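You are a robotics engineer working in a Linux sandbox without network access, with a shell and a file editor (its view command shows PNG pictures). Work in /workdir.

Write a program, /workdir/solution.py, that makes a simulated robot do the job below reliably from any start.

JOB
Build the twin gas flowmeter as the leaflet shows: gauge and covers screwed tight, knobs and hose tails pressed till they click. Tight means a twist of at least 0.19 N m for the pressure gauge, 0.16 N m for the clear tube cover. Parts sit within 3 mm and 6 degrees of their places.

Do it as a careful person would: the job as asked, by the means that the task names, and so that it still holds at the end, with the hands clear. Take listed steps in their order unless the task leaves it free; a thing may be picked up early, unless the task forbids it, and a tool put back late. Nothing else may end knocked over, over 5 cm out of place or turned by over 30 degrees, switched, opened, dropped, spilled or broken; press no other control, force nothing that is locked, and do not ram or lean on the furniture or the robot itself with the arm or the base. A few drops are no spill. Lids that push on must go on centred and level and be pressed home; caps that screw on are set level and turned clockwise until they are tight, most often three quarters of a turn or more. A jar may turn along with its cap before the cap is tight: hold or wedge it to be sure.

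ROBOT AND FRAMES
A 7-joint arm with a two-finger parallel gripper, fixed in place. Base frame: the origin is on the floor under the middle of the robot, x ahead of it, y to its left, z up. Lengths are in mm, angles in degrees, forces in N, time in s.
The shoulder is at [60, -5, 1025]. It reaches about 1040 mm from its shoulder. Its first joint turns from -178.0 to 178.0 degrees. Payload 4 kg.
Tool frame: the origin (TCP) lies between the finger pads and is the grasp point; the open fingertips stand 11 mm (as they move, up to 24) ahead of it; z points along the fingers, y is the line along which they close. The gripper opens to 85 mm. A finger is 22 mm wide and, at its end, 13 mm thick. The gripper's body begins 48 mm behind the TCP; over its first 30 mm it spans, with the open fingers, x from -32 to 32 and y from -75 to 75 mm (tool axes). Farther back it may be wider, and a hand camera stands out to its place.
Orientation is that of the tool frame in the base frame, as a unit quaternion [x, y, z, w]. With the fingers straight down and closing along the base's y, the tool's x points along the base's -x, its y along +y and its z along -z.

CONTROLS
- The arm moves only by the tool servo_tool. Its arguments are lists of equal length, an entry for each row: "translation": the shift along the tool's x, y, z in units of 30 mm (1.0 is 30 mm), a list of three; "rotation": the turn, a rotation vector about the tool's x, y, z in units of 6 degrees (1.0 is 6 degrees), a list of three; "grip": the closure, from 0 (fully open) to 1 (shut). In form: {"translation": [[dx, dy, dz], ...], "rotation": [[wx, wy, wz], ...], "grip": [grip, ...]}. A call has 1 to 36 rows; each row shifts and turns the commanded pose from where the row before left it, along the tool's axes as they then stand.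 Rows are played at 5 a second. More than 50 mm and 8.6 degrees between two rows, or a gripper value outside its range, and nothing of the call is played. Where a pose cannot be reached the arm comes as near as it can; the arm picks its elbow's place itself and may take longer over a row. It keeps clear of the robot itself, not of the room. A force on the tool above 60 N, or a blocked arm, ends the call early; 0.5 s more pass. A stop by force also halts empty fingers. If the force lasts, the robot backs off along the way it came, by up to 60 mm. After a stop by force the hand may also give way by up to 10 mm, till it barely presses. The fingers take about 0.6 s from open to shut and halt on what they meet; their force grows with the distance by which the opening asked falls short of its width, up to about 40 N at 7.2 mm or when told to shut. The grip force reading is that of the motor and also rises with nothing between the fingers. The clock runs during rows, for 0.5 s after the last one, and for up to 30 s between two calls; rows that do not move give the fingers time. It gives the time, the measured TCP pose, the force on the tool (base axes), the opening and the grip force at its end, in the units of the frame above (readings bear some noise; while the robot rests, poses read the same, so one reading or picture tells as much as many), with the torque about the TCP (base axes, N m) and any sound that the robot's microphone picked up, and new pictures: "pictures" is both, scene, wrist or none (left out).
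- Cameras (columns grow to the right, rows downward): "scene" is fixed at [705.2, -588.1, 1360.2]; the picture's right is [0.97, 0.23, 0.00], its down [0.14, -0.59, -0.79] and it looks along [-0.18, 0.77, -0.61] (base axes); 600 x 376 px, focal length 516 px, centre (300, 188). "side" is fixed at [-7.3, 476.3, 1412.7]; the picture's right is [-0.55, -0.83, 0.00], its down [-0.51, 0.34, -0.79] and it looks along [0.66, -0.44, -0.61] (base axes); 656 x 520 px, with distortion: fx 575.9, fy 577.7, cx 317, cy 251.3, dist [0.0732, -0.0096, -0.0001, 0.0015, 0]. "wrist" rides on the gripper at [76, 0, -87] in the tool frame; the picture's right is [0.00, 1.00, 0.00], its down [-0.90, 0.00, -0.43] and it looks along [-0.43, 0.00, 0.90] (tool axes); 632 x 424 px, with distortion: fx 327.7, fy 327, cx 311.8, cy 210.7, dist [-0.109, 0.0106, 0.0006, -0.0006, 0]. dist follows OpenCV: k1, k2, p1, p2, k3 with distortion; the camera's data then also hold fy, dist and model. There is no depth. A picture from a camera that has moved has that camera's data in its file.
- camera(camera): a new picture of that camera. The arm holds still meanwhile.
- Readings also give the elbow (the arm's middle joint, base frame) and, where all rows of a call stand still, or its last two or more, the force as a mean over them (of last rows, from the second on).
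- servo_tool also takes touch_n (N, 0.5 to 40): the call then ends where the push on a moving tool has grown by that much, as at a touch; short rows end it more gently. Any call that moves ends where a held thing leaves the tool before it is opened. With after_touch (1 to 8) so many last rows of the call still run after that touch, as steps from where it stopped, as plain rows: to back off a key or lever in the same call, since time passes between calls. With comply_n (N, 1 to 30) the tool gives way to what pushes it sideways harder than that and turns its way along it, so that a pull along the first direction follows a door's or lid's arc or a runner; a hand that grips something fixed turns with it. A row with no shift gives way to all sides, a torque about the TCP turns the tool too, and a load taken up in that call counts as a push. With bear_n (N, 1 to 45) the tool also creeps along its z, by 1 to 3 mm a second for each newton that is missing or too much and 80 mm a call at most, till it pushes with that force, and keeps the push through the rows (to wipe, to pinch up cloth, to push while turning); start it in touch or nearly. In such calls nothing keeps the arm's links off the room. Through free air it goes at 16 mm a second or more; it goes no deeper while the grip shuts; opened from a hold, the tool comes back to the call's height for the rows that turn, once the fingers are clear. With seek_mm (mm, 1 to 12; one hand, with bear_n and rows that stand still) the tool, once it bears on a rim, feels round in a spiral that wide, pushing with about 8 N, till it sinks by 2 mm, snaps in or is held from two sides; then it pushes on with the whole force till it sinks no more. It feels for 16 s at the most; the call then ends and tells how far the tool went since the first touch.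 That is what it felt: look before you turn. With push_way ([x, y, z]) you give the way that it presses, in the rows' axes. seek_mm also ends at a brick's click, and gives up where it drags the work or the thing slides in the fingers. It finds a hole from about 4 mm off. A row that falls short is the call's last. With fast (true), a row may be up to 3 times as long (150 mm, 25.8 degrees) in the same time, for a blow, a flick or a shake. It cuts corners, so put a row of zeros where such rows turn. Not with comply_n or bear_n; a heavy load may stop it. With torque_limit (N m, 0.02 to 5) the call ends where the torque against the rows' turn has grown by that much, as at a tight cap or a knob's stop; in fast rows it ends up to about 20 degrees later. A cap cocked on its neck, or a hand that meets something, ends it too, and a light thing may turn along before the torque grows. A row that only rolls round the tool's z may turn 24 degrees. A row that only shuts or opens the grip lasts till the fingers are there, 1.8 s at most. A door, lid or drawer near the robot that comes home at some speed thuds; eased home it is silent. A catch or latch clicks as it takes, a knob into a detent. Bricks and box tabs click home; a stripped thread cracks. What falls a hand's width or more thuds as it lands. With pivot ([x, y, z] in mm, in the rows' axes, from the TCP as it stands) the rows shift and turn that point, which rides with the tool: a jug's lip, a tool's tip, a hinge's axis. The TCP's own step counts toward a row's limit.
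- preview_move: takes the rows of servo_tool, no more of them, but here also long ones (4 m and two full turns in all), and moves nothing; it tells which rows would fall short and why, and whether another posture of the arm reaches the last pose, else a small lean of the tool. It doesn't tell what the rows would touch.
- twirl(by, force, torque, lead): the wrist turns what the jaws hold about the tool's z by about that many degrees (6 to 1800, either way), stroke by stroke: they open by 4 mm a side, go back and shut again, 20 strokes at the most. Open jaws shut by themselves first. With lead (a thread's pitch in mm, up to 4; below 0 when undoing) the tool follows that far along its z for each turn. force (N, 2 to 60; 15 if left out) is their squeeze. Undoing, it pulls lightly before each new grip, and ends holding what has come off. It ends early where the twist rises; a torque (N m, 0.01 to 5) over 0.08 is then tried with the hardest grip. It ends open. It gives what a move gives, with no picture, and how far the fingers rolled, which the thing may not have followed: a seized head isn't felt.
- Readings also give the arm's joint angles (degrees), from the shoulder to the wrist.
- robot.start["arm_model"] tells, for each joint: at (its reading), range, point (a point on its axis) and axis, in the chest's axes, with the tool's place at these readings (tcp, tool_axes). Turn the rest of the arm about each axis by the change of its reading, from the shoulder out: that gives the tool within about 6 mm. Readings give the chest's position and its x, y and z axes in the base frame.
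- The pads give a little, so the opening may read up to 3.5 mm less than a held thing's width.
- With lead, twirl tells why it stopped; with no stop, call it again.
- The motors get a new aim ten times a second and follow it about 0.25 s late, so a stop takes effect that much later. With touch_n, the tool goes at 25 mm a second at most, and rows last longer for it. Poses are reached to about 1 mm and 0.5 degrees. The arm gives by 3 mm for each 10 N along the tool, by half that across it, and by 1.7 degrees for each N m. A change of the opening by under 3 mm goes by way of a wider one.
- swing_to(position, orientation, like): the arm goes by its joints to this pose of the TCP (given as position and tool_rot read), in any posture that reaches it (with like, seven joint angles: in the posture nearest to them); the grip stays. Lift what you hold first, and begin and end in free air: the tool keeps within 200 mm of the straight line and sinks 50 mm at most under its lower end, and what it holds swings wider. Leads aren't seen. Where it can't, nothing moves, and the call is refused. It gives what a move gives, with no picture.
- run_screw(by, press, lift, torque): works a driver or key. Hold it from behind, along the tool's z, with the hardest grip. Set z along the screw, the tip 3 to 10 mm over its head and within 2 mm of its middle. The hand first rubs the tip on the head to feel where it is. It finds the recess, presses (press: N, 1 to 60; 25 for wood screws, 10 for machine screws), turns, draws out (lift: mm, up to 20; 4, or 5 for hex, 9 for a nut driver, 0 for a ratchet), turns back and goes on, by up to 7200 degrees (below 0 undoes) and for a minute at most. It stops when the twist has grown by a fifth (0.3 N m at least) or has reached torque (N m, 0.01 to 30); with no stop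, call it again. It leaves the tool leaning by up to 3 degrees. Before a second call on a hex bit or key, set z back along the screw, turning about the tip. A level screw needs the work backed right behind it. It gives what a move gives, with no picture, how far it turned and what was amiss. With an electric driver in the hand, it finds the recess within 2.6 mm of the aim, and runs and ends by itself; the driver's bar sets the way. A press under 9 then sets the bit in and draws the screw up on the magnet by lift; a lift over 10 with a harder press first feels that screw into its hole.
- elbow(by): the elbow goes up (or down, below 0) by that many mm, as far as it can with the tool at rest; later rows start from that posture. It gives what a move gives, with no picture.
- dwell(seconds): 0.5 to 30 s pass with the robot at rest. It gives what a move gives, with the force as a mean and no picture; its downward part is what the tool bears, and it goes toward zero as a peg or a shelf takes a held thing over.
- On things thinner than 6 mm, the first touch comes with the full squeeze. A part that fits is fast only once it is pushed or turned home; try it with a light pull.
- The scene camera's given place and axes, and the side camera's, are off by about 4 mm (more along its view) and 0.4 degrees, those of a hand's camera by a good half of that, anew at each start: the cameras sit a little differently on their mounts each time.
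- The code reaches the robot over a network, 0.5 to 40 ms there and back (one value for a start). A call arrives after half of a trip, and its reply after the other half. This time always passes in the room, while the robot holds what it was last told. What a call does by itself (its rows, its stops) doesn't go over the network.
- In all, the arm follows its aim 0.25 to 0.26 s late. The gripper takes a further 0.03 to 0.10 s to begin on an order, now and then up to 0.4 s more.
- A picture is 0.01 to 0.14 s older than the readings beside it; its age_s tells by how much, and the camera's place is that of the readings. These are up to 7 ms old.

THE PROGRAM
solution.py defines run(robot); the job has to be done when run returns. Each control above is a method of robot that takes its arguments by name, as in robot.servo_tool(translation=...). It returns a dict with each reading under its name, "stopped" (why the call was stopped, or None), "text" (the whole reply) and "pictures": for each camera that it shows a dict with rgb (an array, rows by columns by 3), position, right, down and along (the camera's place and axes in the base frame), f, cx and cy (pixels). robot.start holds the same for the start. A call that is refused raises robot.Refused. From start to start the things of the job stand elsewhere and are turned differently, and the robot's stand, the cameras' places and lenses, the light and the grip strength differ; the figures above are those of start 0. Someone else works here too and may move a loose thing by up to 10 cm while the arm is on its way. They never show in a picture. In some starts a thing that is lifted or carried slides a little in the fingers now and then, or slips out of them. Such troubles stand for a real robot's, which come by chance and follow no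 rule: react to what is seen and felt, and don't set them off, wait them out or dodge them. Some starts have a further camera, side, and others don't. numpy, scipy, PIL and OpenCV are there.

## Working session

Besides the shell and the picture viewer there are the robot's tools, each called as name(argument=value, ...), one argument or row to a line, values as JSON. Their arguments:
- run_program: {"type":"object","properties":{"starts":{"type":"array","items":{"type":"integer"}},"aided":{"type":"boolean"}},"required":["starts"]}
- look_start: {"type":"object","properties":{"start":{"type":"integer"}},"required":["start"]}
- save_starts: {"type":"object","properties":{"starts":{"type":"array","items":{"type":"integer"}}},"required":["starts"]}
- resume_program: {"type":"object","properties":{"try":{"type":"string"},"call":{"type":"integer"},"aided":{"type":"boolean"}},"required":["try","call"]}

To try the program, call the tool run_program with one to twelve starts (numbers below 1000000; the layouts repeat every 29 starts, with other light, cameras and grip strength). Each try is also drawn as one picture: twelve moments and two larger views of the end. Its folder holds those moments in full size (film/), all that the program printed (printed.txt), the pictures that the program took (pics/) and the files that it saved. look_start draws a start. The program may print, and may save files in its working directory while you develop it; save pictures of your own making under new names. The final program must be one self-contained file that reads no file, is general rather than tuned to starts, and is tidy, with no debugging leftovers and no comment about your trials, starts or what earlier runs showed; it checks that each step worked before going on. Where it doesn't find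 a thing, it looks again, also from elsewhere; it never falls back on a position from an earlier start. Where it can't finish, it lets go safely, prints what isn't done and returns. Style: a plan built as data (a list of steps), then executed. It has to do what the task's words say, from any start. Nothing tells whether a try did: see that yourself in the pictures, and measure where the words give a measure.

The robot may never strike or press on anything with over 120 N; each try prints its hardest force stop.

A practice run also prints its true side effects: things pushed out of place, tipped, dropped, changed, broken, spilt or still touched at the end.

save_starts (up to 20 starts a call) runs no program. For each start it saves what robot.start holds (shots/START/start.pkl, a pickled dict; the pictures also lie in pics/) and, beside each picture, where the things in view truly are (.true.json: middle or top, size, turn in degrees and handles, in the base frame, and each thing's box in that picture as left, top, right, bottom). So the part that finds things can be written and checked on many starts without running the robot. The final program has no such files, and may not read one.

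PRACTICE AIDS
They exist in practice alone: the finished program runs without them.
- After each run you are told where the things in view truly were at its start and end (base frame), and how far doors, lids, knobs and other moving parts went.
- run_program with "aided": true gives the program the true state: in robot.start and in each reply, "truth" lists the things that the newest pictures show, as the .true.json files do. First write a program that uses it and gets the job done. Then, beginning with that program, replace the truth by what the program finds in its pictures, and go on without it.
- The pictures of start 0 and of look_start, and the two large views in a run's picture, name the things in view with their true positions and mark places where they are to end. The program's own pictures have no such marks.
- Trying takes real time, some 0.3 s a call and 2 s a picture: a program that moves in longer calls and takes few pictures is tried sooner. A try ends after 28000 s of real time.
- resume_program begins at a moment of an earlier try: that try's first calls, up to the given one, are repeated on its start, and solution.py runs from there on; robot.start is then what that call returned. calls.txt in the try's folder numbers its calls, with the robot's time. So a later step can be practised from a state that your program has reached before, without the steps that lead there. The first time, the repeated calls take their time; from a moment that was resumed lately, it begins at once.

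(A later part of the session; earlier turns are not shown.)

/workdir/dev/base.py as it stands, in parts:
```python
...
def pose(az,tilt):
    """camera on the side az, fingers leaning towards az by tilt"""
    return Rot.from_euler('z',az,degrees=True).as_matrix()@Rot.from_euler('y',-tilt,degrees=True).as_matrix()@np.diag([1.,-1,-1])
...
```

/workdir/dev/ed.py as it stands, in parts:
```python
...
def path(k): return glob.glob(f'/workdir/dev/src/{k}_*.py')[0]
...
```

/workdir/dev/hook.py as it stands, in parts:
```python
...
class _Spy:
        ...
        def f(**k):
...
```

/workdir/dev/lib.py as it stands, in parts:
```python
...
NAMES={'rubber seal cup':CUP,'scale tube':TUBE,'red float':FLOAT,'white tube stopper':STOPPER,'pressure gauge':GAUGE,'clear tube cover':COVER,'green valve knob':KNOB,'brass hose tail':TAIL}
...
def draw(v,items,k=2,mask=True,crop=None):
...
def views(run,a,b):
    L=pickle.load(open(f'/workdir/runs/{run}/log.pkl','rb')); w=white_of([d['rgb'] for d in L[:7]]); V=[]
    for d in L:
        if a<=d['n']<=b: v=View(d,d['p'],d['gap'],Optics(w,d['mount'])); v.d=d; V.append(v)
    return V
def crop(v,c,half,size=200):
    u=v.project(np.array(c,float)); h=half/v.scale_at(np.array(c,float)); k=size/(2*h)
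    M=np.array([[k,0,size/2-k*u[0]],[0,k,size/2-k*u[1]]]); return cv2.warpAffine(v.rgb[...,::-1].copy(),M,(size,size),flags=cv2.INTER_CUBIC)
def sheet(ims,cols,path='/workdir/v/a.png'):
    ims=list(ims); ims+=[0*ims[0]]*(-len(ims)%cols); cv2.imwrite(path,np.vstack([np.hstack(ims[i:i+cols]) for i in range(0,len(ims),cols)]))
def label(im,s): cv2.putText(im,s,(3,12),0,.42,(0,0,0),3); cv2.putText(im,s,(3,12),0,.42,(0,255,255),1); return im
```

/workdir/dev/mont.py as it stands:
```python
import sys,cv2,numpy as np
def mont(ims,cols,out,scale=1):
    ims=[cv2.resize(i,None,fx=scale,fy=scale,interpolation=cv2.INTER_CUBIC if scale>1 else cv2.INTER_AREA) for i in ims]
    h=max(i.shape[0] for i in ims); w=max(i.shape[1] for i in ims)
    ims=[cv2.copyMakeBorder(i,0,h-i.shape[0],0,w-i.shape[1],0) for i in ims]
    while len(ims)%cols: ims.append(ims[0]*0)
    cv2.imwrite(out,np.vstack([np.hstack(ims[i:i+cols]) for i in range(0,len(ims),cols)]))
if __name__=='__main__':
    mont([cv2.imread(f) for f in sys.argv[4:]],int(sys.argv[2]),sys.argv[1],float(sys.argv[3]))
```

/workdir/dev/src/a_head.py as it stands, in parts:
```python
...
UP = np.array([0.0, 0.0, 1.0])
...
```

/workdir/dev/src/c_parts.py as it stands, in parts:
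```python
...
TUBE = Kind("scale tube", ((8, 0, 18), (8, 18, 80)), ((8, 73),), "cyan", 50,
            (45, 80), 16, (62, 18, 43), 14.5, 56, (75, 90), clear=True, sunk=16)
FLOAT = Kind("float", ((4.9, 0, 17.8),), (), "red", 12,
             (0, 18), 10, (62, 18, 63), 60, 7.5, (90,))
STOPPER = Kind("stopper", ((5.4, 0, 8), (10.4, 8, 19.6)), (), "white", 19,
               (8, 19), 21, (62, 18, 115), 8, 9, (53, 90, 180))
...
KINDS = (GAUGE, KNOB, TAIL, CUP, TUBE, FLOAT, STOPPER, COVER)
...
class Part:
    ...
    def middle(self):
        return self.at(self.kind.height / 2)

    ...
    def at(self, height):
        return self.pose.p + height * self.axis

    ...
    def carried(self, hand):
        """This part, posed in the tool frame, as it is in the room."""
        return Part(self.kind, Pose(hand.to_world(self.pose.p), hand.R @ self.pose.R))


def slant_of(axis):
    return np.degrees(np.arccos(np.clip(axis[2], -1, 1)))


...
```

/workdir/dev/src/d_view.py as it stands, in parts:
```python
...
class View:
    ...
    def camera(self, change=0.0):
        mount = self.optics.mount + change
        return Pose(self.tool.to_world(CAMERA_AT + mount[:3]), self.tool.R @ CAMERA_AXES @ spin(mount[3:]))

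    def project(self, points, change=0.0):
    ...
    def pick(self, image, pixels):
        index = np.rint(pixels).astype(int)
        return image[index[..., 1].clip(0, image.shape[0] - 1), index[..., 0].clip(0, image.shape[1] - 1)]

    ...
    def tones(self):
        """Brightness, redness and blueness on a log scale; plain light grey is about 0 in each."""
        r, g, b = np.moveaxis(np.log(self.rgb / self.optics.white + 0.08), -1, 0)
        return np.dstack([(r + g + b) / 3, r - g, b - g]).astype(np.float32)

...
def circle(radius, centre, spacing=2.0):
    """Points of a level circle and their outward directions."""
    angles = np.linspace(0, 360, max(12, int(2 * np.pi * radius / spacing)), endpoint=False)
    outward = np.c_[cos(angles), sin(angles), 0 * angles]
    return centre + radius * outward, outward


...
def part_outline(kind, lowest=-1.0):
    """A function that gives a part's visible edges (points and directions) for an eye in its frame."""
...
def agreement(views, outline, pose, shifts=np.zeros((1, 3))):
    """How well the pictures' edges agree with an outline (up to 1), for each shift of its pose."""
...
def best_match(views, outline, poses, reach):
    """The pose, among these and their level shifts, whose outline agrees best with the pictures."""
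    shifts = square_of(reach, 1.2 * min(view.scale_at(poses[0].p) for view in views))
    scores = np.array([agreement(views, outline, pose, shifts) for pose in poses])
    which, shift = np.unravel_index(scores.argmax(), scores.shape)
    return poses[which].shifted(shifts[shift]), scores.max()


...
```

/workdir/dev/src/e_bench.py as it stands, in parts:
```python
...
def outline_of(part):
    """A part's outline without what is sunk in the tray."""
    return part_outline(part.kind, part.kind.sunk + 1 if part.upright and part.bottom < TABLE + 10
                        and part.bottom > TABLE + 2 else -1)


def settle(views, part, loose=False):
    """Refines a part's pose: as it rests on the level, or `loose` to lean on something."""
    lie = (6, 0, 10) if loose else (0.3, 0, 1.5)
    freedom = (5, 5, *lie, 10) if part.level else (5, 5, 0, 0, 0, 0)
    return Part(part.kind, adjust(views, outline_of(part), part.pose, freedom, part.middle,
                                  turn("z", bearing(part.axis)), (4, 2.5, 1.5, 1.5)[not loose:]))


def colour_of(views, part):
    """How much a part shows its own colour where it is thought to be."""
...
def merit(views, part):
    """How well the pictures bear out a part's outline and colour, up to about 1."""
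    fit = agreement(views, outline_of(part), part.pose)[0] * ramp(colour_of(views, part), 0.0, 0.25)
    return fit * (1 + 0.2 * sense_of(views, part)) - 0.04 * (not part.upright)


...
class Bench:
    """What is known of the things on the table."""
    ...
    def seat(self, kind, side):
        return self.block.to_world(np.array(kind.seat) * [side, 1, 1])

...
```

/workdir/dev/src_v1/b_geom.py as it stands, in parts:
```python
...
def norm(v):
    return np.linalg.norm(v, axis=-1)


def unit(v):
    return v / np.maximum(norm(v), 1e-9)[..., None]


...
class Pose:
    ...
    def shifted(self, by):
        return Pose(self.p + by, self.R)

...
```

View /workdir/start0/pics/000_side.png

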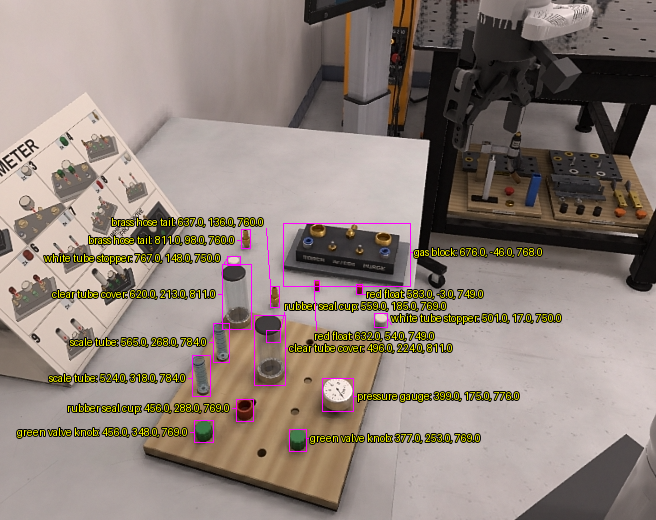

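```bash
cd /workdir/dev; ls ../runs/012_start0 ../runs/012_start0/film; ./lg 012_start0 '^ *[0-9]+ #[0-9]+ +[a-z]' 200 | head -90
```

```text
../runs/012_start0:
bench.pkl
calls.txt
film
film.png
log.pkl
log.txt
pics
printed.txt
solution.py

../runs/012_start0/film:
00_0s.png
01_51s.png
02_109s.png
03_168s.png
04_240s.png
05_342s.png
06_471s.png
07_650s.png
08_891s.png
09_1048s.png
10_1227s.png
11_1373s.png
 40 #23 sweep [[560 -6 90 15] [560 8 90 15] [560 22 90 15] [560 36 90 15] [560 50 90 15] [560 64 90 15]] => 
 40 #23 calibrate  mount [0.24 0.91 0.84 -0.28 0.11 0.18] err [-0.03 0.36]
 40 #23 add_parts  [[[0. 0. 1.]]] => [<stopper [766.4 148.7 740.] err [-0.6 0.7 -0.2] tilt 0> <stopper [501.9 17.7 740.] err [0.9 0.7 -0.2] tilt 0> <hose tail [811.1 99.4 740.] err [0.1 1.4 0.5] tilt 
 92 #45 views_of_block =>  (1s)
 92 #45 calibrate  mount [0.48 1.36 -0.11 -0.3 0.05 0.13] err [0.1 -0.22] (3s)
 92 #45 add_parts  [[[0. 0. 1.]]] => [<stopper [766.8 147.6 740.] err [-0.2 -0.4 -0.2] tilt 0> <stopper [502. 16.8 740.] err [1. -0.2 -0.2] tilt 0>] (6s)
 92 #45 add_parts  [[[0. 0. 1.]] [[-0. -0. -1.]] [[1. 0. 0.] [0.97 0.26 0.] [0.87 0.5 0.] [0.71 0.71 0.] [0.5 0.87 0.] [0.26 0.97 0.]]] => [<stopper [766.8 147.6 740.] err [-0.2 -0.4 -0.2] tilt 0> <st
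 130 #58 study <stopper [767.6 147.9 740.] err [0.6 -0.1 -0.2] tilt 0> => True (1s)
 158 #70 study <stopper [501.2 17. 740.] err [0.2 0. -0.2] tilt 0> => True (1s)
 158 #70 find_missing  missing [] (11s)
 158 #70 survey None 1 (23s)
 158 #70 part <valve knob [456.4 348.1 760.] err [0.4 0.1 0.] tilt 0>
 158 #70 part <valve knob [378. 253.3 760.] err [1. 0.3 0.] tilt 0>
 158 #70 part <seal cup [456. 288.2 760.] err [0. 0.2 0.5] tilt 0>
 158 #70 part <seal cup [559.1 185.3 760.] err [0.1 0.3 0.5] tilt 0>
 158 #70 part <pressure gauge [399.4 175.6 760.] err [0.4 0.6 -0.5] tilt 0>
 158 #70 part <tube cover [496.2 224.2 760.] err [0.2 0.2 0.5] tilt 0>
 158 #70 part <tube cover [620.7 213.2 760.] err [0.7 0.2 0.5] tilt 0>
 158 #70 part <float [584.3 -3.4 740.] err [1.3 -0.4 -0.1] tilt 0>
 158 #70 part <float [633. 53.5 740.] err [1. -0.5 -0.1] tilt 0>
 158 #70 part <scale tube [524.5 318.1 744.] err [0.5 0.1 0.] tilt 0>
 158 #70 part <hose tail [636.9 136.7 740.] err [-0.1 0.7 0.5] tilt 0>
 158 #70 part <scale tube [564.9 268.3 744.] err [-0.1 0.3 0.] tilt 0>
 158 #70 part <hose tail [811.5 98.9 740.] err [0.5 0.9 0.5] tilt 0>
 158 #70 part <stopper [767.6 147.9 740.] err [0.6 -0.1 -0.2] tilt 0>
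 158 #70 part <stopper [501.2 17. 740.] err [0.2 0. -0.2] tilt 0>
 158 #70 find_missing missing []
 158 #70 plan_fitting <pressure gauge [399.4 175.6 760.] err [0.4 0.6 -0.5] tilt 0> 1 => T(P[399.4 175.6 795.1] az27 t0 -> P[685.4 -56. 822.1] az-5 t0 open 55 sweep [-150 150]) (3s)
 177 #77 sight <pressure gauge [399.5 174.7 760.] err [0.5 -0.3 -0.5] tilt 0> ..
 177 #77 plan_fitting <pressure gauge [399.5 174.7 760.] err [0.5 -0.3 -0.5] tilt 0> 1 => T(P[399.5 174.7 795.1] az27 t0 -> P[685.4 -56. 822.1] az-5 t0 open 55 sweep [-150 150]) (3s)
 190 #85 take <pressure gauge [399.5 174.7 760.] err [0.5 -0.3 -0.5] tilt 0> => T(P[399.5 174.7 795.1] az27 t0 -> P[685.4 -56. 822.1] az-5 t0 open 55 sweep [-150 150]) (6s)
 196 #90 measure_hold
 196 #90 check_hold err [0.6 0.3 -0.3] tilt 1
 196 #90 bring pressure gauge 1 => [T(P[399.5 174.7 795.1] az27 t0 -> P[685.4 -56. 822.1] az-5 t0 open 55 sweep [-150 150]) [685.45 -55.96 793.5]] (6s)
 197 #91 foot [685.8 -56.3 803.4] az-5 F [-0.4, -0.1, -1.1] Tz 0.03 gap 41.0 q [7 -6 67 4] 
 198 #92 foot [685.2 -56.2 800.7] az-5 F [-0.1, -0.5, 0.1] Tz -0.01 gap 41.0 q [7 -6 66 4] 
 199 #93 foot [686.1 -55.8 798.] az-5 F [-0.1, -0.2, 0.0] Tz 0.01 gap 41.0 q [7 -6 66 4] 
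 200 #94 foot [684.9 -55.9 795.1] az-5 F [-1.1, -0.8, -0.6] Tz 0.02 gap 41.0 q [7 -6 65 4] 
 201 #95 foot [685.3 -56.3 793.1] az-5 F [-0.3, -0.6, 1.0] Tz -0.06 gap 41.0 q [7 -6 65 3] STOP 3
 201 #96 foot [685.3 -56.4 793.1] az-5 F [0.0, -0.3, 2.6] Tz -0.01 gap 41.0 q [7 -6 65 4] 
 206 #97 foot [685.5 -55.9 792.4] az205 F [-4.0, 1.8, 4.1] Tz 0.07 gap 41.0 q [39 -35 70 -129] 
 208 #98 foot [686.4 -55.8 791.4] az205 F [-0.1, -0.6, 0.0] Tz -0.02 gap 51.5 q [39 -35 70 -129] 
 215 #99 foot [686. -55.2 792.4] az101 F [0.0, 0.2, 0.2] Tz 0.02 gap 51.5 q [-17 15 66 97] 
 217 #100 foot [685.7 -55.8 791.4] az145 F [-0.3, -0.8, -0.2] Tz -0.01 gap 51.5 q [-27 24 67 136] 
 218 #101 foot [685. -55.8 793.3] az145 F [-0.7, 0.2, 0.2] Tz -0.01 gap 51.5 q [-26 24 68 136] 
 219 #102 foot [684.8 -55.9 793.3] az145 F [1.6, 0.3, -0.1] Tz -0.02 gap 42.2 q [-26 24 68 136] 
 220 #103 foot [684.8 -55.9 793.3] az145 F [-0.9, -0.1, 2.2] Tz 0.0 gap 42.2 q [-26 24 68 136] 
 228 #104 foot [685.2 -56.9 792.2] az254 F [-0.3, 0.0, 0.3] Tz 0.0 gap 42.2 q [30 -26 68 -85] 
 230 #105 foot [684.9 -56.7 791.9] az205 F [-3.8, 1.0, 1.6] Tz 0.07 gap 42.2 q [40 -35 71 -130] 
 231 #106 foot [686. -57.1 792.] az205 F [0.1, -0.4, 0.0] Tz 0.02 gap 51.6 q [40 -35 71 -130] 
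 239 #107 foot [684.4 -54.5 790.1] az101 F [0.1, 0.3, -0.4] Tz 0.05 gap 51.6 q [-16 15 65 97] 
 240 #108 foot [685.1 -54.1 789.8] az145 F [0.1, 0.0, 0.4] Tz -0.01 gap 51.6 q [-26 24 67 136] 
 241 #109 foot [685.4 -55.8 792.7] az144 F [-0.2, -0.7, -1.0] Tz -0.01 gap 51.6 q [-26 24 67 136] 
 242 #110 foot [685. -55.9 792.8] az144 F [-0.5, -0.5, -0.1] Tz -0.02 gap 41.8 q [-26 23 67 136] 
 243 #111 foot [685. -55.9 792.8] az144 F [-1.5, 1.3, 3.6] Tz -0.02 gap 41.8 q [-26 23 67 136] 
 251 #112 foot [685.1 -56.6 791.6] az253 F [-1.4, 0.9, 1.3] Tz 0.0 gap 41.8 q [30 -27 68 -85] 
 253 #113 foot [684.8 -56.4 791.4] az204 F [-1.7, 1.9, 2.6] Tz 0.08 gap 41.8 q [40 -35 71 -130] 
 254 #114 foot [685. -57.1 790.5] az204 F [-0.2, 0.4, 0.6] Tz 0.01 gap 51.6 q [40 -35 71 -130] 
 262 #115 foot [685.4 -56.1 789.7] az101 F [-0.1, 0.6, -0.4] Tz -0.04 gap 51.6 q [-16 15 65 97] 
 264 #116 foot [685.6 -55.5 789.7] az145 F [0.4, 0.0, -0.3] Tz -0.01 gap 51.6 q [-26 23 67 136] 
 264 #117 foot [686. -55.3 791.] az144 F [-0.4, 0.6, -0.4] Tz 0.03 gap 51.6 q [-26 23 67 136] 
 266 #118 foot [685.2 -56.1 790.6] az145 F [0.5, -0.5, 0.5] Tz 0.0 gap 41.2 q [-26 23 67 136] 
 266 #119 foot [685.3 -56.1 790.6] az145 F [-0.4, 0.6, 2.5] Tz 0.02 gap 41.2 q [-26 23 67 136] 
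 274 #120 foot [685.2 -56.1 789.5] az254 F [-0.3, 0.6, 3.2] Tz -0.01 gap 41.2 q [29 -26 68 -86] 
 276 #121 foot [685.3 -56.1 789.3] az204 F [-1.0, 0.7, 0.7] Tz -0.01 gap 41.2 q [41 -36 71 -130] 
 277 #122 foot [685.3 -56.1 789.3] az204 F [-0.2, 0.7, 0.3] Tz 0.02 gap 50.9 q [41 -36 71 -130] 
 285 #123 foot [686.6 -55.3 788.] az101 F [0.4, -0.2, 0.0] Tz 0.02 gap 50.9 q [-17 15 66 97] 
 287 #124 foot [685.5 -55.2 788.4] az145 F [0.7, 0.1, -0.8] Tz -0.01 gap 50.9 q [-25 23 67 137] 
 287 #125 foot [686.1 -56. 788.4] az145 F [-0.4, -0.3, -0.1] Tz 0.01 gap 50.9 q [-25 23 67 137] 
 289 #126 foot [685.7 -56.4 788.6] az145 F [-0.5, 0.4, 0.0] Tz 0.02 gap 42.0 q [-25 23 68 137] 
 289 #127 foot [685.7 -56.4 788.6] az145 F [-1.2, -0.1, 2.5] Tz 0.03 gap 42.0 q [-25 23 68 137] 
 297 #128 foot [685.6 -55.8 787.7] az254 F [-0.3, 0.0, 0.0] Tz 0.02 gap 42.0 q [30 -26 67 -85] 
 299 #129 foot [686. -56. 787.5] az205 F [0.6, -0.1, 1.3] Tz -0.02 gap 42.0 q [41 -36 71 -129] 
 300 #130 foot [686. -56.1 787.5] az205 F [0.1, 0.4, 0.6] Tz 0.04 gap 51.4 q [41 -36 71 -129] 
 308 #131 foot [686. -56. 787.3] az107 F [0.1, 0.7, -0.4] Tz 0.0 gap 51.4 q [-18 17 65 102] 
 310 #132 foot [685.7 -55.1 787.7] az145 F [-0.1, 0.9, 0.3] Tz 0.01 gap 51.4 q [-25 23 67 136] 
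 310 #133 foot [684.7 -56.6 787.5] az145 F [-0.4, -0.1, -0.2] Tz 0.03 gap 51.4 q [-25 23 66 136] 
 312 #134 foot [685. -55.9 787.8] az145 F [-0.1, 0.0, 1.6] Tz 0.0 gap 41.9 q [-25 23 66 136] 
 312 #135 foot [685.1 -55.9 787.8] az145 F [-0.7, 0.0, 4.3] Tz 0.0 gap 41.9 q [-25 23 66 136] 
 315 #136 foot [685.3 -56.2 787.5] az74 F [-0.1, 1.3, 0.2] Tz -0.18 gap 41.9 q [-10 9 64 74] STOP 12 TQ
 316 #137 foot [685.3 -56.2 787.5] az73 F [-0.2, 0.0, 0.2] Tz 0.18 gap 41.9 q [-9 9 64 73] 
 317 #138 foot [685.3 -56.2 787.5] az72 F [0.0, 0.9, 0.2] Tz 0.21 gap 41.9 q [-9 8 64 72] 
 318 #139 foot [685.3 -56.2 787.5] az71 F [0.9, -0.3, -0.9] Tz 0.2 gap 41.9 q [-9 8 64 70] 
 320 #140 foot [685.3 -56.2 787.5] az69 F [-0.6, -0.3, 0.1] Tz 0.26 gap 41.9 q [-8 8 64 69] 
 321 #141 foot [685.4 -56.2 787.5] az68 F [-0.8, -0.4, 0.0] Tz 0.23 gap 41.9 q [-8 7 64 68] 
 322 #142 foot [685.3 -56.2 787.5] az66 F [-0.3, 0.2, 0.6] Tz 0.25 gap 41.9 q [-8 7 64 66] 
 323 #143 foot [685.3 -56.2 787.5] az65 F [0.5, 0.1, 0.2] Tz 0.29 gap 41.9 q [-7 7 64 65] 
 324 #144 foot [685.3 -56.2 787.5] az63 F [0.4, 0.0, 0.3] Tz 0.29 gap 41.9 q [-7 7 64 64] 
 325 #145 foot [685.3 -56.2 787.5] az62 F [0.1, -0.2, 0.1] Tz 0.35 gap 41.9 q [-7 6 64 63] 
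 325 #145 tighten [685.45 -55.96 793.5] => True
```

```bash
cd /workdir/dev; cat > /tmp/t8.py <<'E'
import sys; sys.path.insert(0,'/workdir/dev')
from lib import *
K={k.name:k for k in KINDS}
def tru(v,k,mid):
    C=[t for t in v.d['truth'] if NAMES.get(t['name']) is k]
    return min(C,key=lambda t:norm(mid-t['centre'])) if C else None
RUNS=['012_start0','013_start4','013_start25','013_start5','013_start7','013_start9','013_start18']
if __name__=='__main__':
  from collections import defaultdict
  S=defaultdict(list); B=defaultdict(list); C=defaultdict(list)
  for run in RUNS:
    V=views(run,0,9999); bl=[t for v in V for t in v.d['truth'] if t['name']=='gas block']
    print(run,'block',bl[0]['centre'],bl[0]['yaw'],bl[-1]['centre'],bl[-1]['yaw'])
    for v in V:
        n=v.d['name']; parts=[Part(K[a],Pose(p,R),s) for a,p,R,s in v.d['parts']]
        if n.endswith('sight'):
            p=min([p for p in parts if not p.side],key=lambda p:norm(v.project(p.at(p.kind.mark))-[312,178]))
            q=settle([v],Part(p.kind,best_match([v],outline_of(p),[p.pose],4)[0])); t=tru(v,p.kind,q.middle)
            S[p.kind.name].append('%.2f%s'%(merit([v],q),'' if t and norm(q.middle-t['centre'])<2 else '!'))
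        if n.endswith('check_hold'): B[v.d['held'][0]].append('%.2f'%agreement([v],block_outline,Pose(*v.d['block']))[0])
        if n.endswith('confirm'):
            p=parts[-1]; b=Bench(Pose(*v.d['block'])); p.pose=Pose(min((b.seat(p.kind,s) for s in(1,-1)),key=lambda s:norm((s-p.pose.p)[:2])),np.eye(3))
            sh=np.arange(-4,16,.5)[:,None]*UP; a=agreement([v],part_outline(p.kind),p.pose,sh); q=Part(p.kind,p.pose.shifted(sh[a.argmax()])); t=tru(v,p.kind,q.middle)
            C[p.kind.name].append('%.2f/%.2f dz%.1f(%s)'%(a.max(),colour_of([v],q),sh[a.argmax(),2],t and '%.1f'%(t['centre'][2]-p.middle[2])))
  for D in(S,B,C):
    print()
    for k in D: print(k,*D[k])
E
python /tmp/t8.py
```

```text
012_start0 block [676.0, -46.0, 768.0] -136.0 [676.0, -46.0, 768.0] -136.0
013_start4 block [656.0, 30.0, 768.0] -30.0 [657.0, 30.0, 768.0] -30.0
013_start25 block [892.0, 50.0, 768.0] 170.0 [892.0, 50.0, 768.0] 170.0
013_start5 block [708.0, 44.0, 768.0] 3.0 [708.0, 44.0, 768.0] 3.0
013_start7 block [827.0, 148.0, 768.0] 16.0 [826.0, 148.0, 768.0] 16.0
013_start9 block [808.0, 169.0, 768.0] -116.0 [808.0, 169.0, 768.0] -116.0
013_start18 block [746.0, 115.0, 768.0] 8.0 [746.0, 115.0, 768.0] 8.0

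pressure gauge 0.82 0.84 0.75 0.83 0.77 0.88 0.85
valve knob 0.90 0.88 0.79 0.85 0.80 0.76 0.76 0.88 0.83 0.90 0.84 0.88 0.84
hose tail 0.54 0.50 0.51 0.51 0.54 0.64 0.46 0.56 0.51 0.55 0.55 0.63
seal cup 0.96 0.96 1.01 1.04 0.99 1.03 1.14 1.03 1.07 1.08 1.08
scale tube 0.61 0.52 0.55 0.49 0.53 0.54 0.67 0.53 0.53 0.57
float 0.73 0.73 0.64 0.79 0.68 0.95 -0.00! 0.69 0.52 0.51 0.54 0.61 0.56 0.45 0.53 0.53 0.56 0.58 0.53 0.53 0.56 0.56 0.42
stopper 0.84 0.70 0.71 0.45 0.38 0.71 0.71 0.91
tube cover 0.66 0.60 0.58 0.61 0.51 0.61

pressure gauge 0.66 0.00 0.78 0.00 0.55 0.00 0.72 0.00 0.88 0.00 0.00 0.77
valve knob 0.74 0.72 0.00 0.81 0.00 0.86 0.00 0.24 0.00 0.73 0.20 0.78 0.00 0.72 0.00 0.82 0.00 0.76 0.94 0.69 0.11 0.67
hose tail 0.63 0.52 0.08 0.71 0.00 0.65 0.00 0.22 0.00 0.41 0.00 0.66 0.00 0.71 0.00 0.66 0.00 0.44 0.00 0.70 0.00
seal cup 0.32 0.35 0.00 0.43 0.00 0.26 0.00 0.00 0.34 0.00 0.20 0.00 0.32 0.00 0.14 0.00 0.25 0.00 0.33
scale tube 0.37 0.34 -0.02 0.37 0.00 0.25 0.00 0.30 0.00 0.41 0.38 0.44 0.58 0.34 0.00 0.45 0.00 0.48
float 0.35 0.34 0.09 0.32 0.00 0.39 0.00 0.37 0.00 0.39 0.00 0.46 0.00 0.72 0.62 0.03 -0.01 0.75 0.61 0.03 -0.03 0.03 0.11 0.68 0.55 0.73 0.58 0.73 0.29 -0.05 -0.01 -0.02 0.01 -0.05 0.01 0.70 0.57 0.17 0.13 0.75 0.53 0.73
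stopper 0.46 0.31 0.00 0.32 0.00 0.07 -0.02 0.00 -0.02 0.27 0.00 0.30 0.00 0.38
tube cover 0.37 0.24 0.00 0.32 -0.06 0.25 0.00 0.08 0.00 0.26

pressure gauge 0.62/0.99 dz1.0(0.5) 0.62/0.94 dz-1.0(0.5) 0.64/0.96 dz-0.5(0.5) 0.68/0.95 dz-1.0(0.5) 0.64/1.00 dz1.5(0.5) 0.56/0.78 dz0.5(0.5)
valve knob 0.67/1.00 dz0.0(0.0) 0.67/1.00 dz-0.5(0.0) 0.62/1.00 dz-0.5(0.0) 0.65/1.00 dz-1.0(0.0) 0.55/1.00 dz-1.0(0.0) 0.66/1.00 dz-2.0(0.0) 0.52/1.00 dz-1.0(0.0) 0.65/1.00 dz-1.0(0.0) 0.62/1.00 dz-0.5(0.0) 0.66/1.00 dz-0.5(0.0) 0.63/1.00 dz-1.0(0.0) 0.46/1.00 dz-1.5(0.0)
hose tail 0.49/1.00 dz0.0(0.5) 0.50/1.00 dz0.0(0.5) 0.49/1.00 dz0.0(0.5) 0.47/1.00 dz0.5(0.5) 0.26/1.00 dz-1.0(0.5) 0.42/1.00 dz-2.0(0.5) 0.45/1.00 dz-0.5(0.5) 0.51/1.00 dz0.0(-0.5) 0.58/1.00 dz0.0(0.5) 0.46/1.00 dz0.0(0.5) 0.50/1.00 dz0.0(0.5)
seal cup 0.62/1.00 dz-1.0(0.5) 0.65/1.00 dz-1.5(0.5) 0.55/1.00 dz-1.0(0.5) 0.63/1.00 dz-0.5(0.5) 0.59/1.00 dz-0.5(0.5) 0.65/1.00 dz-1.0(0.5) 0.61/1.00 dz-2.0(0.5) 0.65/1.00 dz-0.5(0.5) 0.69/1.00 dz0.0(0.5) 0.62/1.00 dz-0.5(0.5)
scale tube 0.49/0.12 dz-2.0(0.0) 0.49/0.52 dz-1.5(0.0) 0.47/0.13 dz-3.5(0.0) 0.48/0.47 dz2.5(0.0) 0.45/0.32 dz-0.5(0.0) 0.32/0.29 dz-2.5(0.0) 0.48/0.28 dz-3.0(0.0) 0.49/0.20 dz-3.0(0.0) 0.44/0.36 dz-2.0(0.0) 0.53/0.13 dz-3.5(0.0) 0.46/0.15 dz-3.5(0.0) 0.38/0.28 dz-2.5(0.0)
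float 0.54/0.33 dz-3.5(0.1) 0.70/0.20 dz-0.5(0.1) 0.65/0.21 dz0.5(0.1) 0.48/0.17 dz-1.5(0.1) 0.55/0.04 dz2.0(0.1) 0.51/0.20 dz-0.5(0.1) 0.46/0.21 dz-1.0(0.1)
stopper 0.65/0.74 dz-3.0(0.2) 0.61/0.99 dz-2.0(0.2) 0.55/0.72 dz0.0(0.2) 0.69/0.65 dz-2.0(0.2) 0.59/0.68 dz-1.5(0.2) 0.33/0.84 dz-2.0(0.2)
tube cover 0.48/1.00 dz2.0(0.2) 0.43/1.00 dz1.5(0.2) 0.43/1.00 dz0.0(0.2) 0.48/1.00 dz2.0(0.2) 0.46/1.00 dz2.0(0.2) 0.47/1.00 dz0.5(0.2)
```

```bash
cd /workdir/dev; cat > /tmp/t9.py <<'E'
from t8 import *
from collections import defaultdict
S=defaultdict(list); ims=[]; seen=set()
for run in RUNS:
    for v in views(run,0,9999):
        if v.d['name'].endswith('check_hold') and 'turn_over' not in v.d['name']:
            a,p,R,s=v.d['held']; h=Part(K[a],Pose(p,R)).carried(v.tool); t=tru(v,h.kind,h.middle)
            if not t: continue
            sh=np.arange(-12,4,.25)[:,None]*UP; sc=agreement([v],part_outline(h.kind),h.pose,sh); e=t['centre']-h.middle
            S[a].append('%.2f:%.1f(%.1f %.0f)'%(sc.max(),sh[sc.argmax(),2],e[2],norm(e[:2])))
            if a not in seen and run=='012_start0' or (abs(e[2])>3 and abs(e[2])<12): seen.add(a); ims.append(label(cv2.resize(draw(v,[(part_outline(h.kind),h.pose)],2,crop=(h.at(h.kind.mark),85)),(300,300)),a+' %.1f'%e[2]))
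for k in S: print(k,*S[k])
sheet(ims[:12],4)
E
cd /tmp; python t9.py
```

```text
pressure gauge 0.63:0.8(0.3 1) 0.62:-0.8(0.1 0) 0.65:-0.2(0.1 1) 0.77:1.8(0.1 0) 0.46:1.8(-4.5 0) 0.55:-0.2(0.0 0) 0.61:0.2(0.8 1) 0.69:0.8(0.9 0) 0.69:2.2(1.0 1) 0.58:1.5(0.2 0) 0.63:-0.2(0.2 0) 0.62:0.0(0.1 0)
valve knob 0.27:-0.2(0.5 2) 0.31:-1.0(-0.1 1) 0.36:0.5(-0.2 1) 0.33:-0.2(0.4 1) 0.38:-0.5(0.3 1) 0.24:0.0(0.2 0) 0.54:-0.2(0.1 1) 0.64:-1.5(0.3 0) 0.61:-11.5(0.4 0) 0.58:-11.5(0.6 0) 0.42:-0.2(0.4 0) 0.27:-0.8(0.9 0) 0.42:-0.2(0.3 1) 0.40:0.2(-0.3 1) 0.52:-0.8(-0.5 0) 0.53:-1.0(-0.0 0) 0.45:0.0(0.3 0) 0.47:1.5(1.1 0) 0.35:-1.2(0.3 1) 0.22:1.2(-0.1 0) 0.46:0.5(0.4 0) 0.41:0.5(-0.2 0)
hose tail 0.42:-1.2(0.1 1) 0.37:0.2(-0.1 0) 0.51:-0.2(-0.3 0) 0.44:-0.2(-0.2 1) 0.62:0.5(0.2 0) 0.42:0.5(0.0 0) 0.53:0.2(-0.1 0) 0.49:0.2(-0.4 0) 0.30:0.5(-0.2 0) 0.36:2.2(0.1 1) 0.65:0.5(0.3 1) 0.34:0.2(0.7 1) 0.35:0.2(0.2 0) 0.36:0.2(0.3 0) 0.40:1.0(-0.2 1) 0.44:1.0(-0.2 0) 0.64:-1.2(0.3 0) 0.53:2.5(0.5 1) 0.66:0.2(0.4 1) 0.45:0.0(0.7 1) 0.33:1.2(-0.6 0)
seal cup 0.52:1.8(0.6 0) 0.45:0.2(0.1 2) 0.50:0.5(-0.0 1) 0.50:-0.5(-0.4 0) 0.51:0.2(-0.3 1) 0.55:1.0(0.1 1) 0.30:-10.5(0.8 2) 0.60:-11.0(-0.0 0) 0.70:-4.2(0.5 1) 0.56:-1.8(-0.3 0) 0.68:-0.5(-0.1 0) 0.53:-0.8(0.2 0) 0.51:-0.2(0.5 1) 0.59:0.8(0.2 1) 0.52:2.0(0.6 1) 0.60:0.2(-0.3 1) 0.58:-0.5(-0.5 0) 0.74:-0.2(0.4 0) 0.79:0.0(0.2 0)
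scale tube 0.46:1.5(0.4 1) 0.38:1.8(0.2 1) 0.52:1.8(-0.2 0) 0.43:1.5(-0.2 1) 0.49:0.2(0.2 1) 0.42:0.0(-0.2 1) 0.41:3.8(-0.0 1) 0.43:3.0(0.4 1) 0.52:2.2(0.1 1) 0.50:1.5(-0.4 0) 0.51:0.5(-0.4 1) 0.45:0.5(-0.1 1) 0.52:1.8(0.1 1) 0.56:2.2(0.9 1) 0.52:1.2(0.4 0) 0.41:1.0(-0.1 1) 0.59:1.5(-0.2 0) 0.66:1.2(0.0 0)
float 0.41:0.5(0.9 0) 0.34:1.0(0.7 1) 0.47:0.0(0.5 1) 0.36:0.0(-0.2 1) 0.41:1.5(0.0 0) 0.46:0.0(0.9 1) 0.70:1.0(0.6 1) 0.69:1.5(0.6 0) 0.61:1.2(0.4 1) 0.58:0.8(0.7 1) 0.65:0.2(-0.1 1) 0.55:0.2(-0.4 0)
stopper 0.36:1.0(0.6 1) 0.42:0.2(0.0 1) 0.35:-0.2(0.3 1) 0.38:0.2(0.2 0) 0.26:0.8(0.8 0) 0.35:0.2(0.6 0) 0.37:3.8(0.9 1) 0.48:3.2(1.3 1) 0.37:-0.8(-0.0 1) 0.40:-2.5(0.3 0)
tube cover 0.34:1.0(0.4 0) 0.33:0.0(0.2 1) 0.43:-1.5(-0.4 1) 0.30:-8.0(0.7 1) 0.38:-1.0(0.3 1) 0.34:0.2(0.3 0) 0.59:-3.5(0.7 1) 0.35:-12.0(0.0 1) 0.39:-5.8(0.7 1) 0.29:-8.5(-0.2 1)
```

View /workdir/v/a.png

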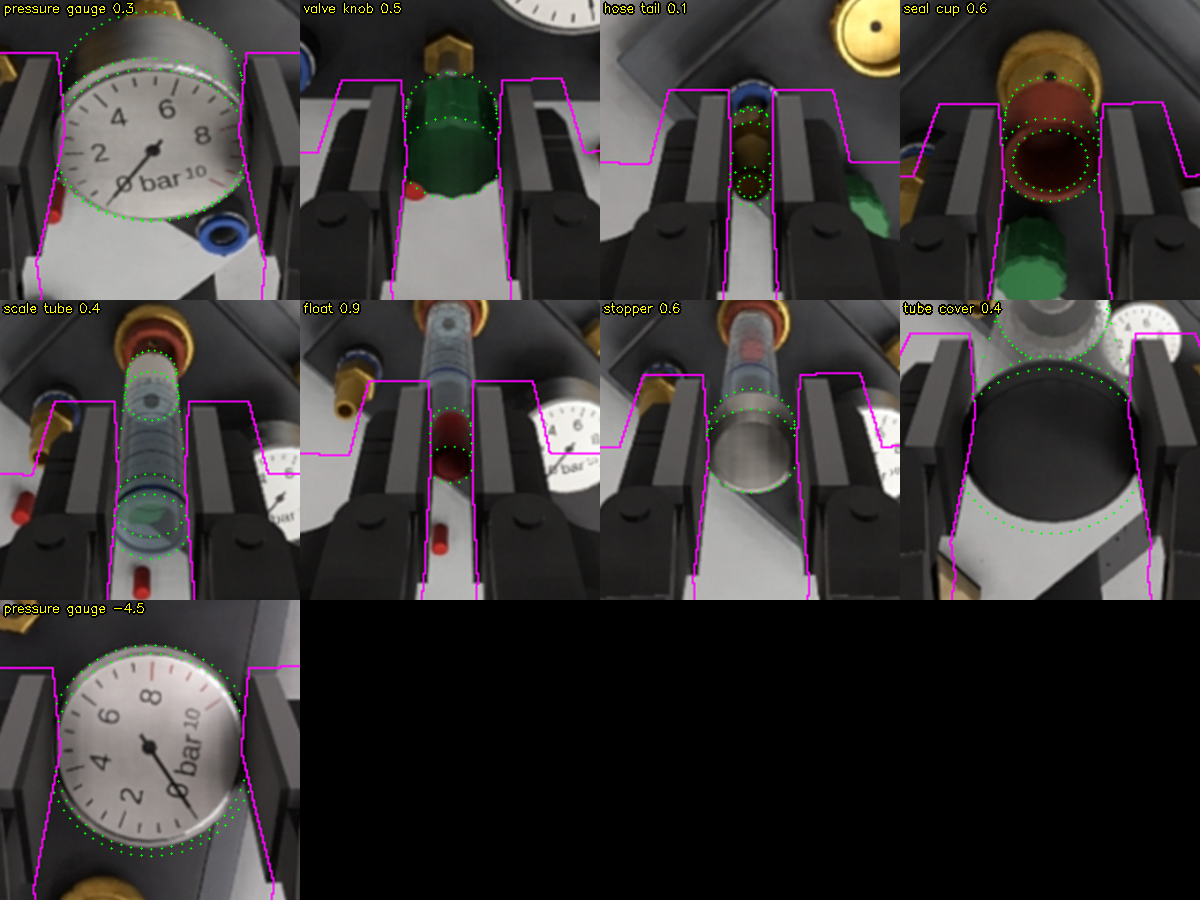

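```bash
cd /workdir/dev; for r in 012_start0 013_start4 013_start25; do ./lg $r ' enter |snap|push_in|STOP' 120 | grep -vE 'TQ' | awk '/ enter /{print prev; print; getline; print; getline; print} {prev=$0}' | sed 's/ q \[.*\]//; s/Tz [-0-9.]* //' | head -${N:-48}; N=0; done; for r in 013_start4 013_start25 013_start5 013_start7 013_start18; do ./lg $r ' enter ' | sed 's/.*foot-mouth//' | tr '\n' ' '; echo; done
cat > /tmp/t10.py <<'E'
from t8 import *
ims=[]
for run in RUNS:
    for v in views(run,0,9999):
        if v.d['name'].endswith('confirm'):
            a,p,R,s=v.d['parts'][-1]; k=K[a]
            if k in (TUBE,FLOAT,STOPPER):
                b=Bench(Pose(*v.d['block'])); seat=min((b.seat(FLOAT,s) for s in(1,-1)),key=lambda s:norm((s-p)[:2]))
                red=[np.median(v.pick(v.tones[...,1],v.project(circle(2,seat+z*UP)[0]))) for z in (6,10,14,17,26,32)]
                print(run,a[-5:],np.round(red,2),'%.2f'%agreement([v],part_outline(FLOAT),Pose(seat,np.eye(3)))[0],'%.0f'%slant_of(unit(v.camera().p-seat)))
                if k is not STOPPER and len(ims)<14: ims.append(label(crop(v,seat+15*UP,40,160),a))
sheet(ims,7)
E
cd /tmp; python t10.py
```

```text
 388 #193 foot [672.8 -6.9 784.7] az-46 F [2.7, -0.7, -0.9] gap 21.5 snap STOP 8
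 388 #193 enter [672.34 -6.18 796.] 14 4 foot-mouth [0.48 -0.74 -11.3]
 390 #194 foot [672.8 -6.8 784.7] az-46 F [3.0, -0.6, 1.2] gap 21.5 STOP 5
 403 #201 push_in valve knob -1 (1s)
 443 #226 foot [636.8 -41. 785.1] az-4 F [0.9, -0.5, -1.7] gap 21.7 snap STOP 9
 443 #226 enter [636.25 -40.79 796.] 14 4 foot-mouth [0.55 -0.17 -10.9]
 445 #227 foot [636.8 -41. 785.1] az-4 F [0.3, -1.4, 0.7] gap 21.7 STOP 6
 458 #234 push_in valve knob 1 (2s)
 495 #258 foot [704.5 25. 782.3] az2 F [0.1, -0.9, 1.0] gap 9.3 STOP 7
 495 #258 enter [704.82 24.97 791.] 13 4 foot-mouth [-0.32 0.01 -8.7]
 497 #259 foot [704.7 24.6 781.1] az2 F [0.0, -0.3, 0.1] gap 9.3 snap STOP 6
 510 #266 push_in hose tail -1 (3s)
 542 #287 foot [603.9 -71.9 782.] az-7 F [1.6, -1.8, 0.1] gap 9.5 STOP 8
 542 #287 enter [603.78 -71.94 791.] 13 4 foot-mouth [0.15 0. -9.]
 544 #288 foot [603.8 -72.1 780.9] az-7 F [-0.4, -1.8, 1.2] gap 9.5 snap STOP 6
 564 #298 push_in hose tail 1 (2s)
 598 #321 foot [730.2 -13.5 780.7] az-1 F [1.2, -0.2, -1.4] gap 22.4 STOP 7
 598 #321 enter [730.19 -13.05 788.] 12.5 4 foot-mouth [0.01 -0.47 -7.3]
 600 #322 foot [730.4 -13.1 778.7] az-1 F [2.6, -0.2, -0.6] gap 22.4 STOP 7
 619 #332 push_in seal cup -1 (3s)
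 656 #357 foot [641. -99.2 781.5] az-9 F [4.5, -0.2, -1.3] gap 22.8 STOP 6
 656 #357 enter [640.7 -98.88 788.] 12.5 4 foot-mouth [0.26 -0.33 -6.49]
 658 #358 foot [641.2 -99.1 780.] az-9 F [0.8, -0.2, 0.2] gap 22.8 STOP 7
 672 #365 push_in seal cup 1 (1s)
 708 #388 foot [730.5 -12.4 783.1] az-1 F [-0.2, -0.1, 1.0] gap 15.9 STOP 10
 708 #388 enter [730.19 -13.05 797.5] 17.5 4 foot-mouth [0.35 0.63 -14.4]
 710 #389 foot [730.7 -12.4 783.1] az-1 F [-0.6, 0.0, -0.5] gap 15.9 STOP 6
 744 #404 push_in scale tube -1 (2s)
 777 #427 foot [640.6 -98.8 783.2] az-10 F [0.5, 0.3, 0.1] gap 16.2 STOP 10
 777 #427 enter [640.7 -98.88 797.5] 17.5 4 foot-mouth [-0.12 0.04 -14.3]
 779 #428 foot [640.9 -98.8 783.2] az-10 F [0.3, 0.5, 0.5] gap 16.2 STOP 6
 797 #439 push_in scale tube 1 (1s)
 797 #439 push_in scale tube 1 (1s)
 822 #461 enter [730.19 -13.05 863.] 6.0 2.5 foot-mouth [0.12 -0.82 -6.29]
 867 #492 enter [640.7 -98.88 863.] 6.0 2.5 foot-mouth [-0.14 -0.59 -6.5]
 910 #521 enter [730.19 -13.05 863.] 11 4 foot-mouth [-0.01 0.76 -8.11]
 940 #531 push_in stopper -1 (1s)
 967 #552 enter [640.7 -98.88 863.] 11 4 foot-mouth [0.08 0.74 -8.41]
 969 #553 foot [641.6 -98.7 854.7] az-10 F [0.2, -0.7, 0.4] gap 20.9 STOP 5
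 998 #562 push_in stopper 1 (1s)
 [0.57 0.29 -10.7]  [0.17 0.63 -10.9]  [-0.22 0.03 -10.2]  [0.17 0.16 -8.81]  [0.03 0.89 -8.2]  [0.31 0.34 -6.3]  [-0.62 -0.12 -14.49]  [0.66 -0.32 -14.5]  [-0.31 0.67 -6.41]  [0.21 0.91 -7.01]  [0.99 0.24 -8.2]  [0.66 -0.29 -8.2] 
 [-0.71 -0.03 -11.49]  [-0.44 0.11 -10.12]  [-0.72 0.04 -8.85]  [-0.85 -0.12 -8.9]  [-0.59 0.37 -9.01]  [-0.14 -0.74 -4.]  [-1.13 0.68 -14.6]  [0.34 0.47 -14.22]  [-1.31 0.41 -5.2]  [-0.89 0.25 -5.49]  [-0.01 0.6 -8.97]  [0.72 1.02 -8.] 
 [0.33 0.51 -11.5]  [0.69 -0.38 -11.1]  [-0.01 0.22 -9.19]  [0.18 0.01 -10.01]  [0.06 -0.01 -8.6]  [0.92 0.65 -8.8]  [-0.1 -0.48 -14.6]  [0.48 0.87 -15.6] 
 [0.21 -0.27 -10.79]  [0.38 -0.11 -11.5]  [-0.01 -0.29 -8.59]  [-0.2 -0.41 -9.3]  [0.32 -0.57 -8.49]  [0.35 0.18 -9.1]  [-0.48 -0.61 -14.5]  [0.39 -1.26 -14.52]  [-0.18 -0.1 -7.1] 
 [-0.62 0.13 -3.8]  [0.17 0.19 -9.93]  [-0.06 0.22 -8.8] 
012_start0  tube [-0.08 -0.1  -0.1  -0.09 -0.1  -0.11] 0.08 25
012_start0  tube [-0.04 -0.05 -0.06 -0.06 -0.06 -0.03] 0.08 9
012_start0  tube [-0.08 -0.09 -0.09 -0.09 -0.09 -0.09] 0.06 26
012_start0  tube [-0.01 -0.03 -0.06 -0.07 -0.07 -0.07] 0.06 9
012_start0 float [ 0.21  0.44  0.49  0.48 -0.16 -0.18] 0.23 28
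012_start0 float [ 0.16  0.29  0.35  0.35 -0.09 -0.09] 0.63 28
012_start0 opper [ 0.26  0.31  0.33  0.32 -0.02 -0.05] 0.48 21
012_start0 opper [ 0.2   0.24  0.26  0.25  0.04 -0.05] 0.65 21
013_start4  tube [-0.1  -0.11 -0.12 -0.13 -0.18 -0.19] 0.14 34
013_start4  tube [-0.1  -0.13 -0.16 -0.17 -0.19 -0.18] 0.27 34
013_start4 float [ 0.22  0.25  0.39  0.43 -0.19 -0.2 ] 0.62 37
013_start4 float [ 0.15  0.2   0.38  0.39 -0.18 -0.18] 0.33 37
013_start4 opper [ 0.21  0.29  0.41  0.4  -0.02 -0.12] 0.62 28
013_start4 opper [ 0.2   0.41  0.47  0.49 -0.14 -0.17] 0.44 28
013_start25  tube [-0.11 -0.13 -0.15 -0.16 -0.18 -0.18] 0.28 34
013_start25  tube [-0.11 -0.12 -0.1  -0.1  -0.1  -0.11] 0.33 34
013_start25 float [ 0.13  0.15  0.21  0.32 -0.14 -0.16] 0.30 38
013_start25 float [ 0.23  0.24  0.42  0.47 -0.11 -0.1 ] 0.48 38
013_start25 opper [ 0.16  0.32  0.4   0.4  -0.07 -0.14] 0.25 28
013_start25 opper [ 0.2   0.26  0.35  0.36 -0.02 -0.09] 0.22 29
013_start5  tube [-0.1  -0.13 -0.14 -0.17 -0.2  -0.2 ] 0.20 35
013_start5  tube [-0.12 -0.12 -0.11 -0.1  -0.11 -0.12] 0.14 34
013_start7  tube [-0.12 -0.12 -0.12 -0.12 -0.13 -0.13] 0.16 34
013_start7  tube [-0.11 -0.12 -0.12 -0.12 -0.17 -0.18] 0.19 35
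013_start7 float [ 0.23  0.28  0.38  0.4  -0.1  -0.13] 0.36 38
```

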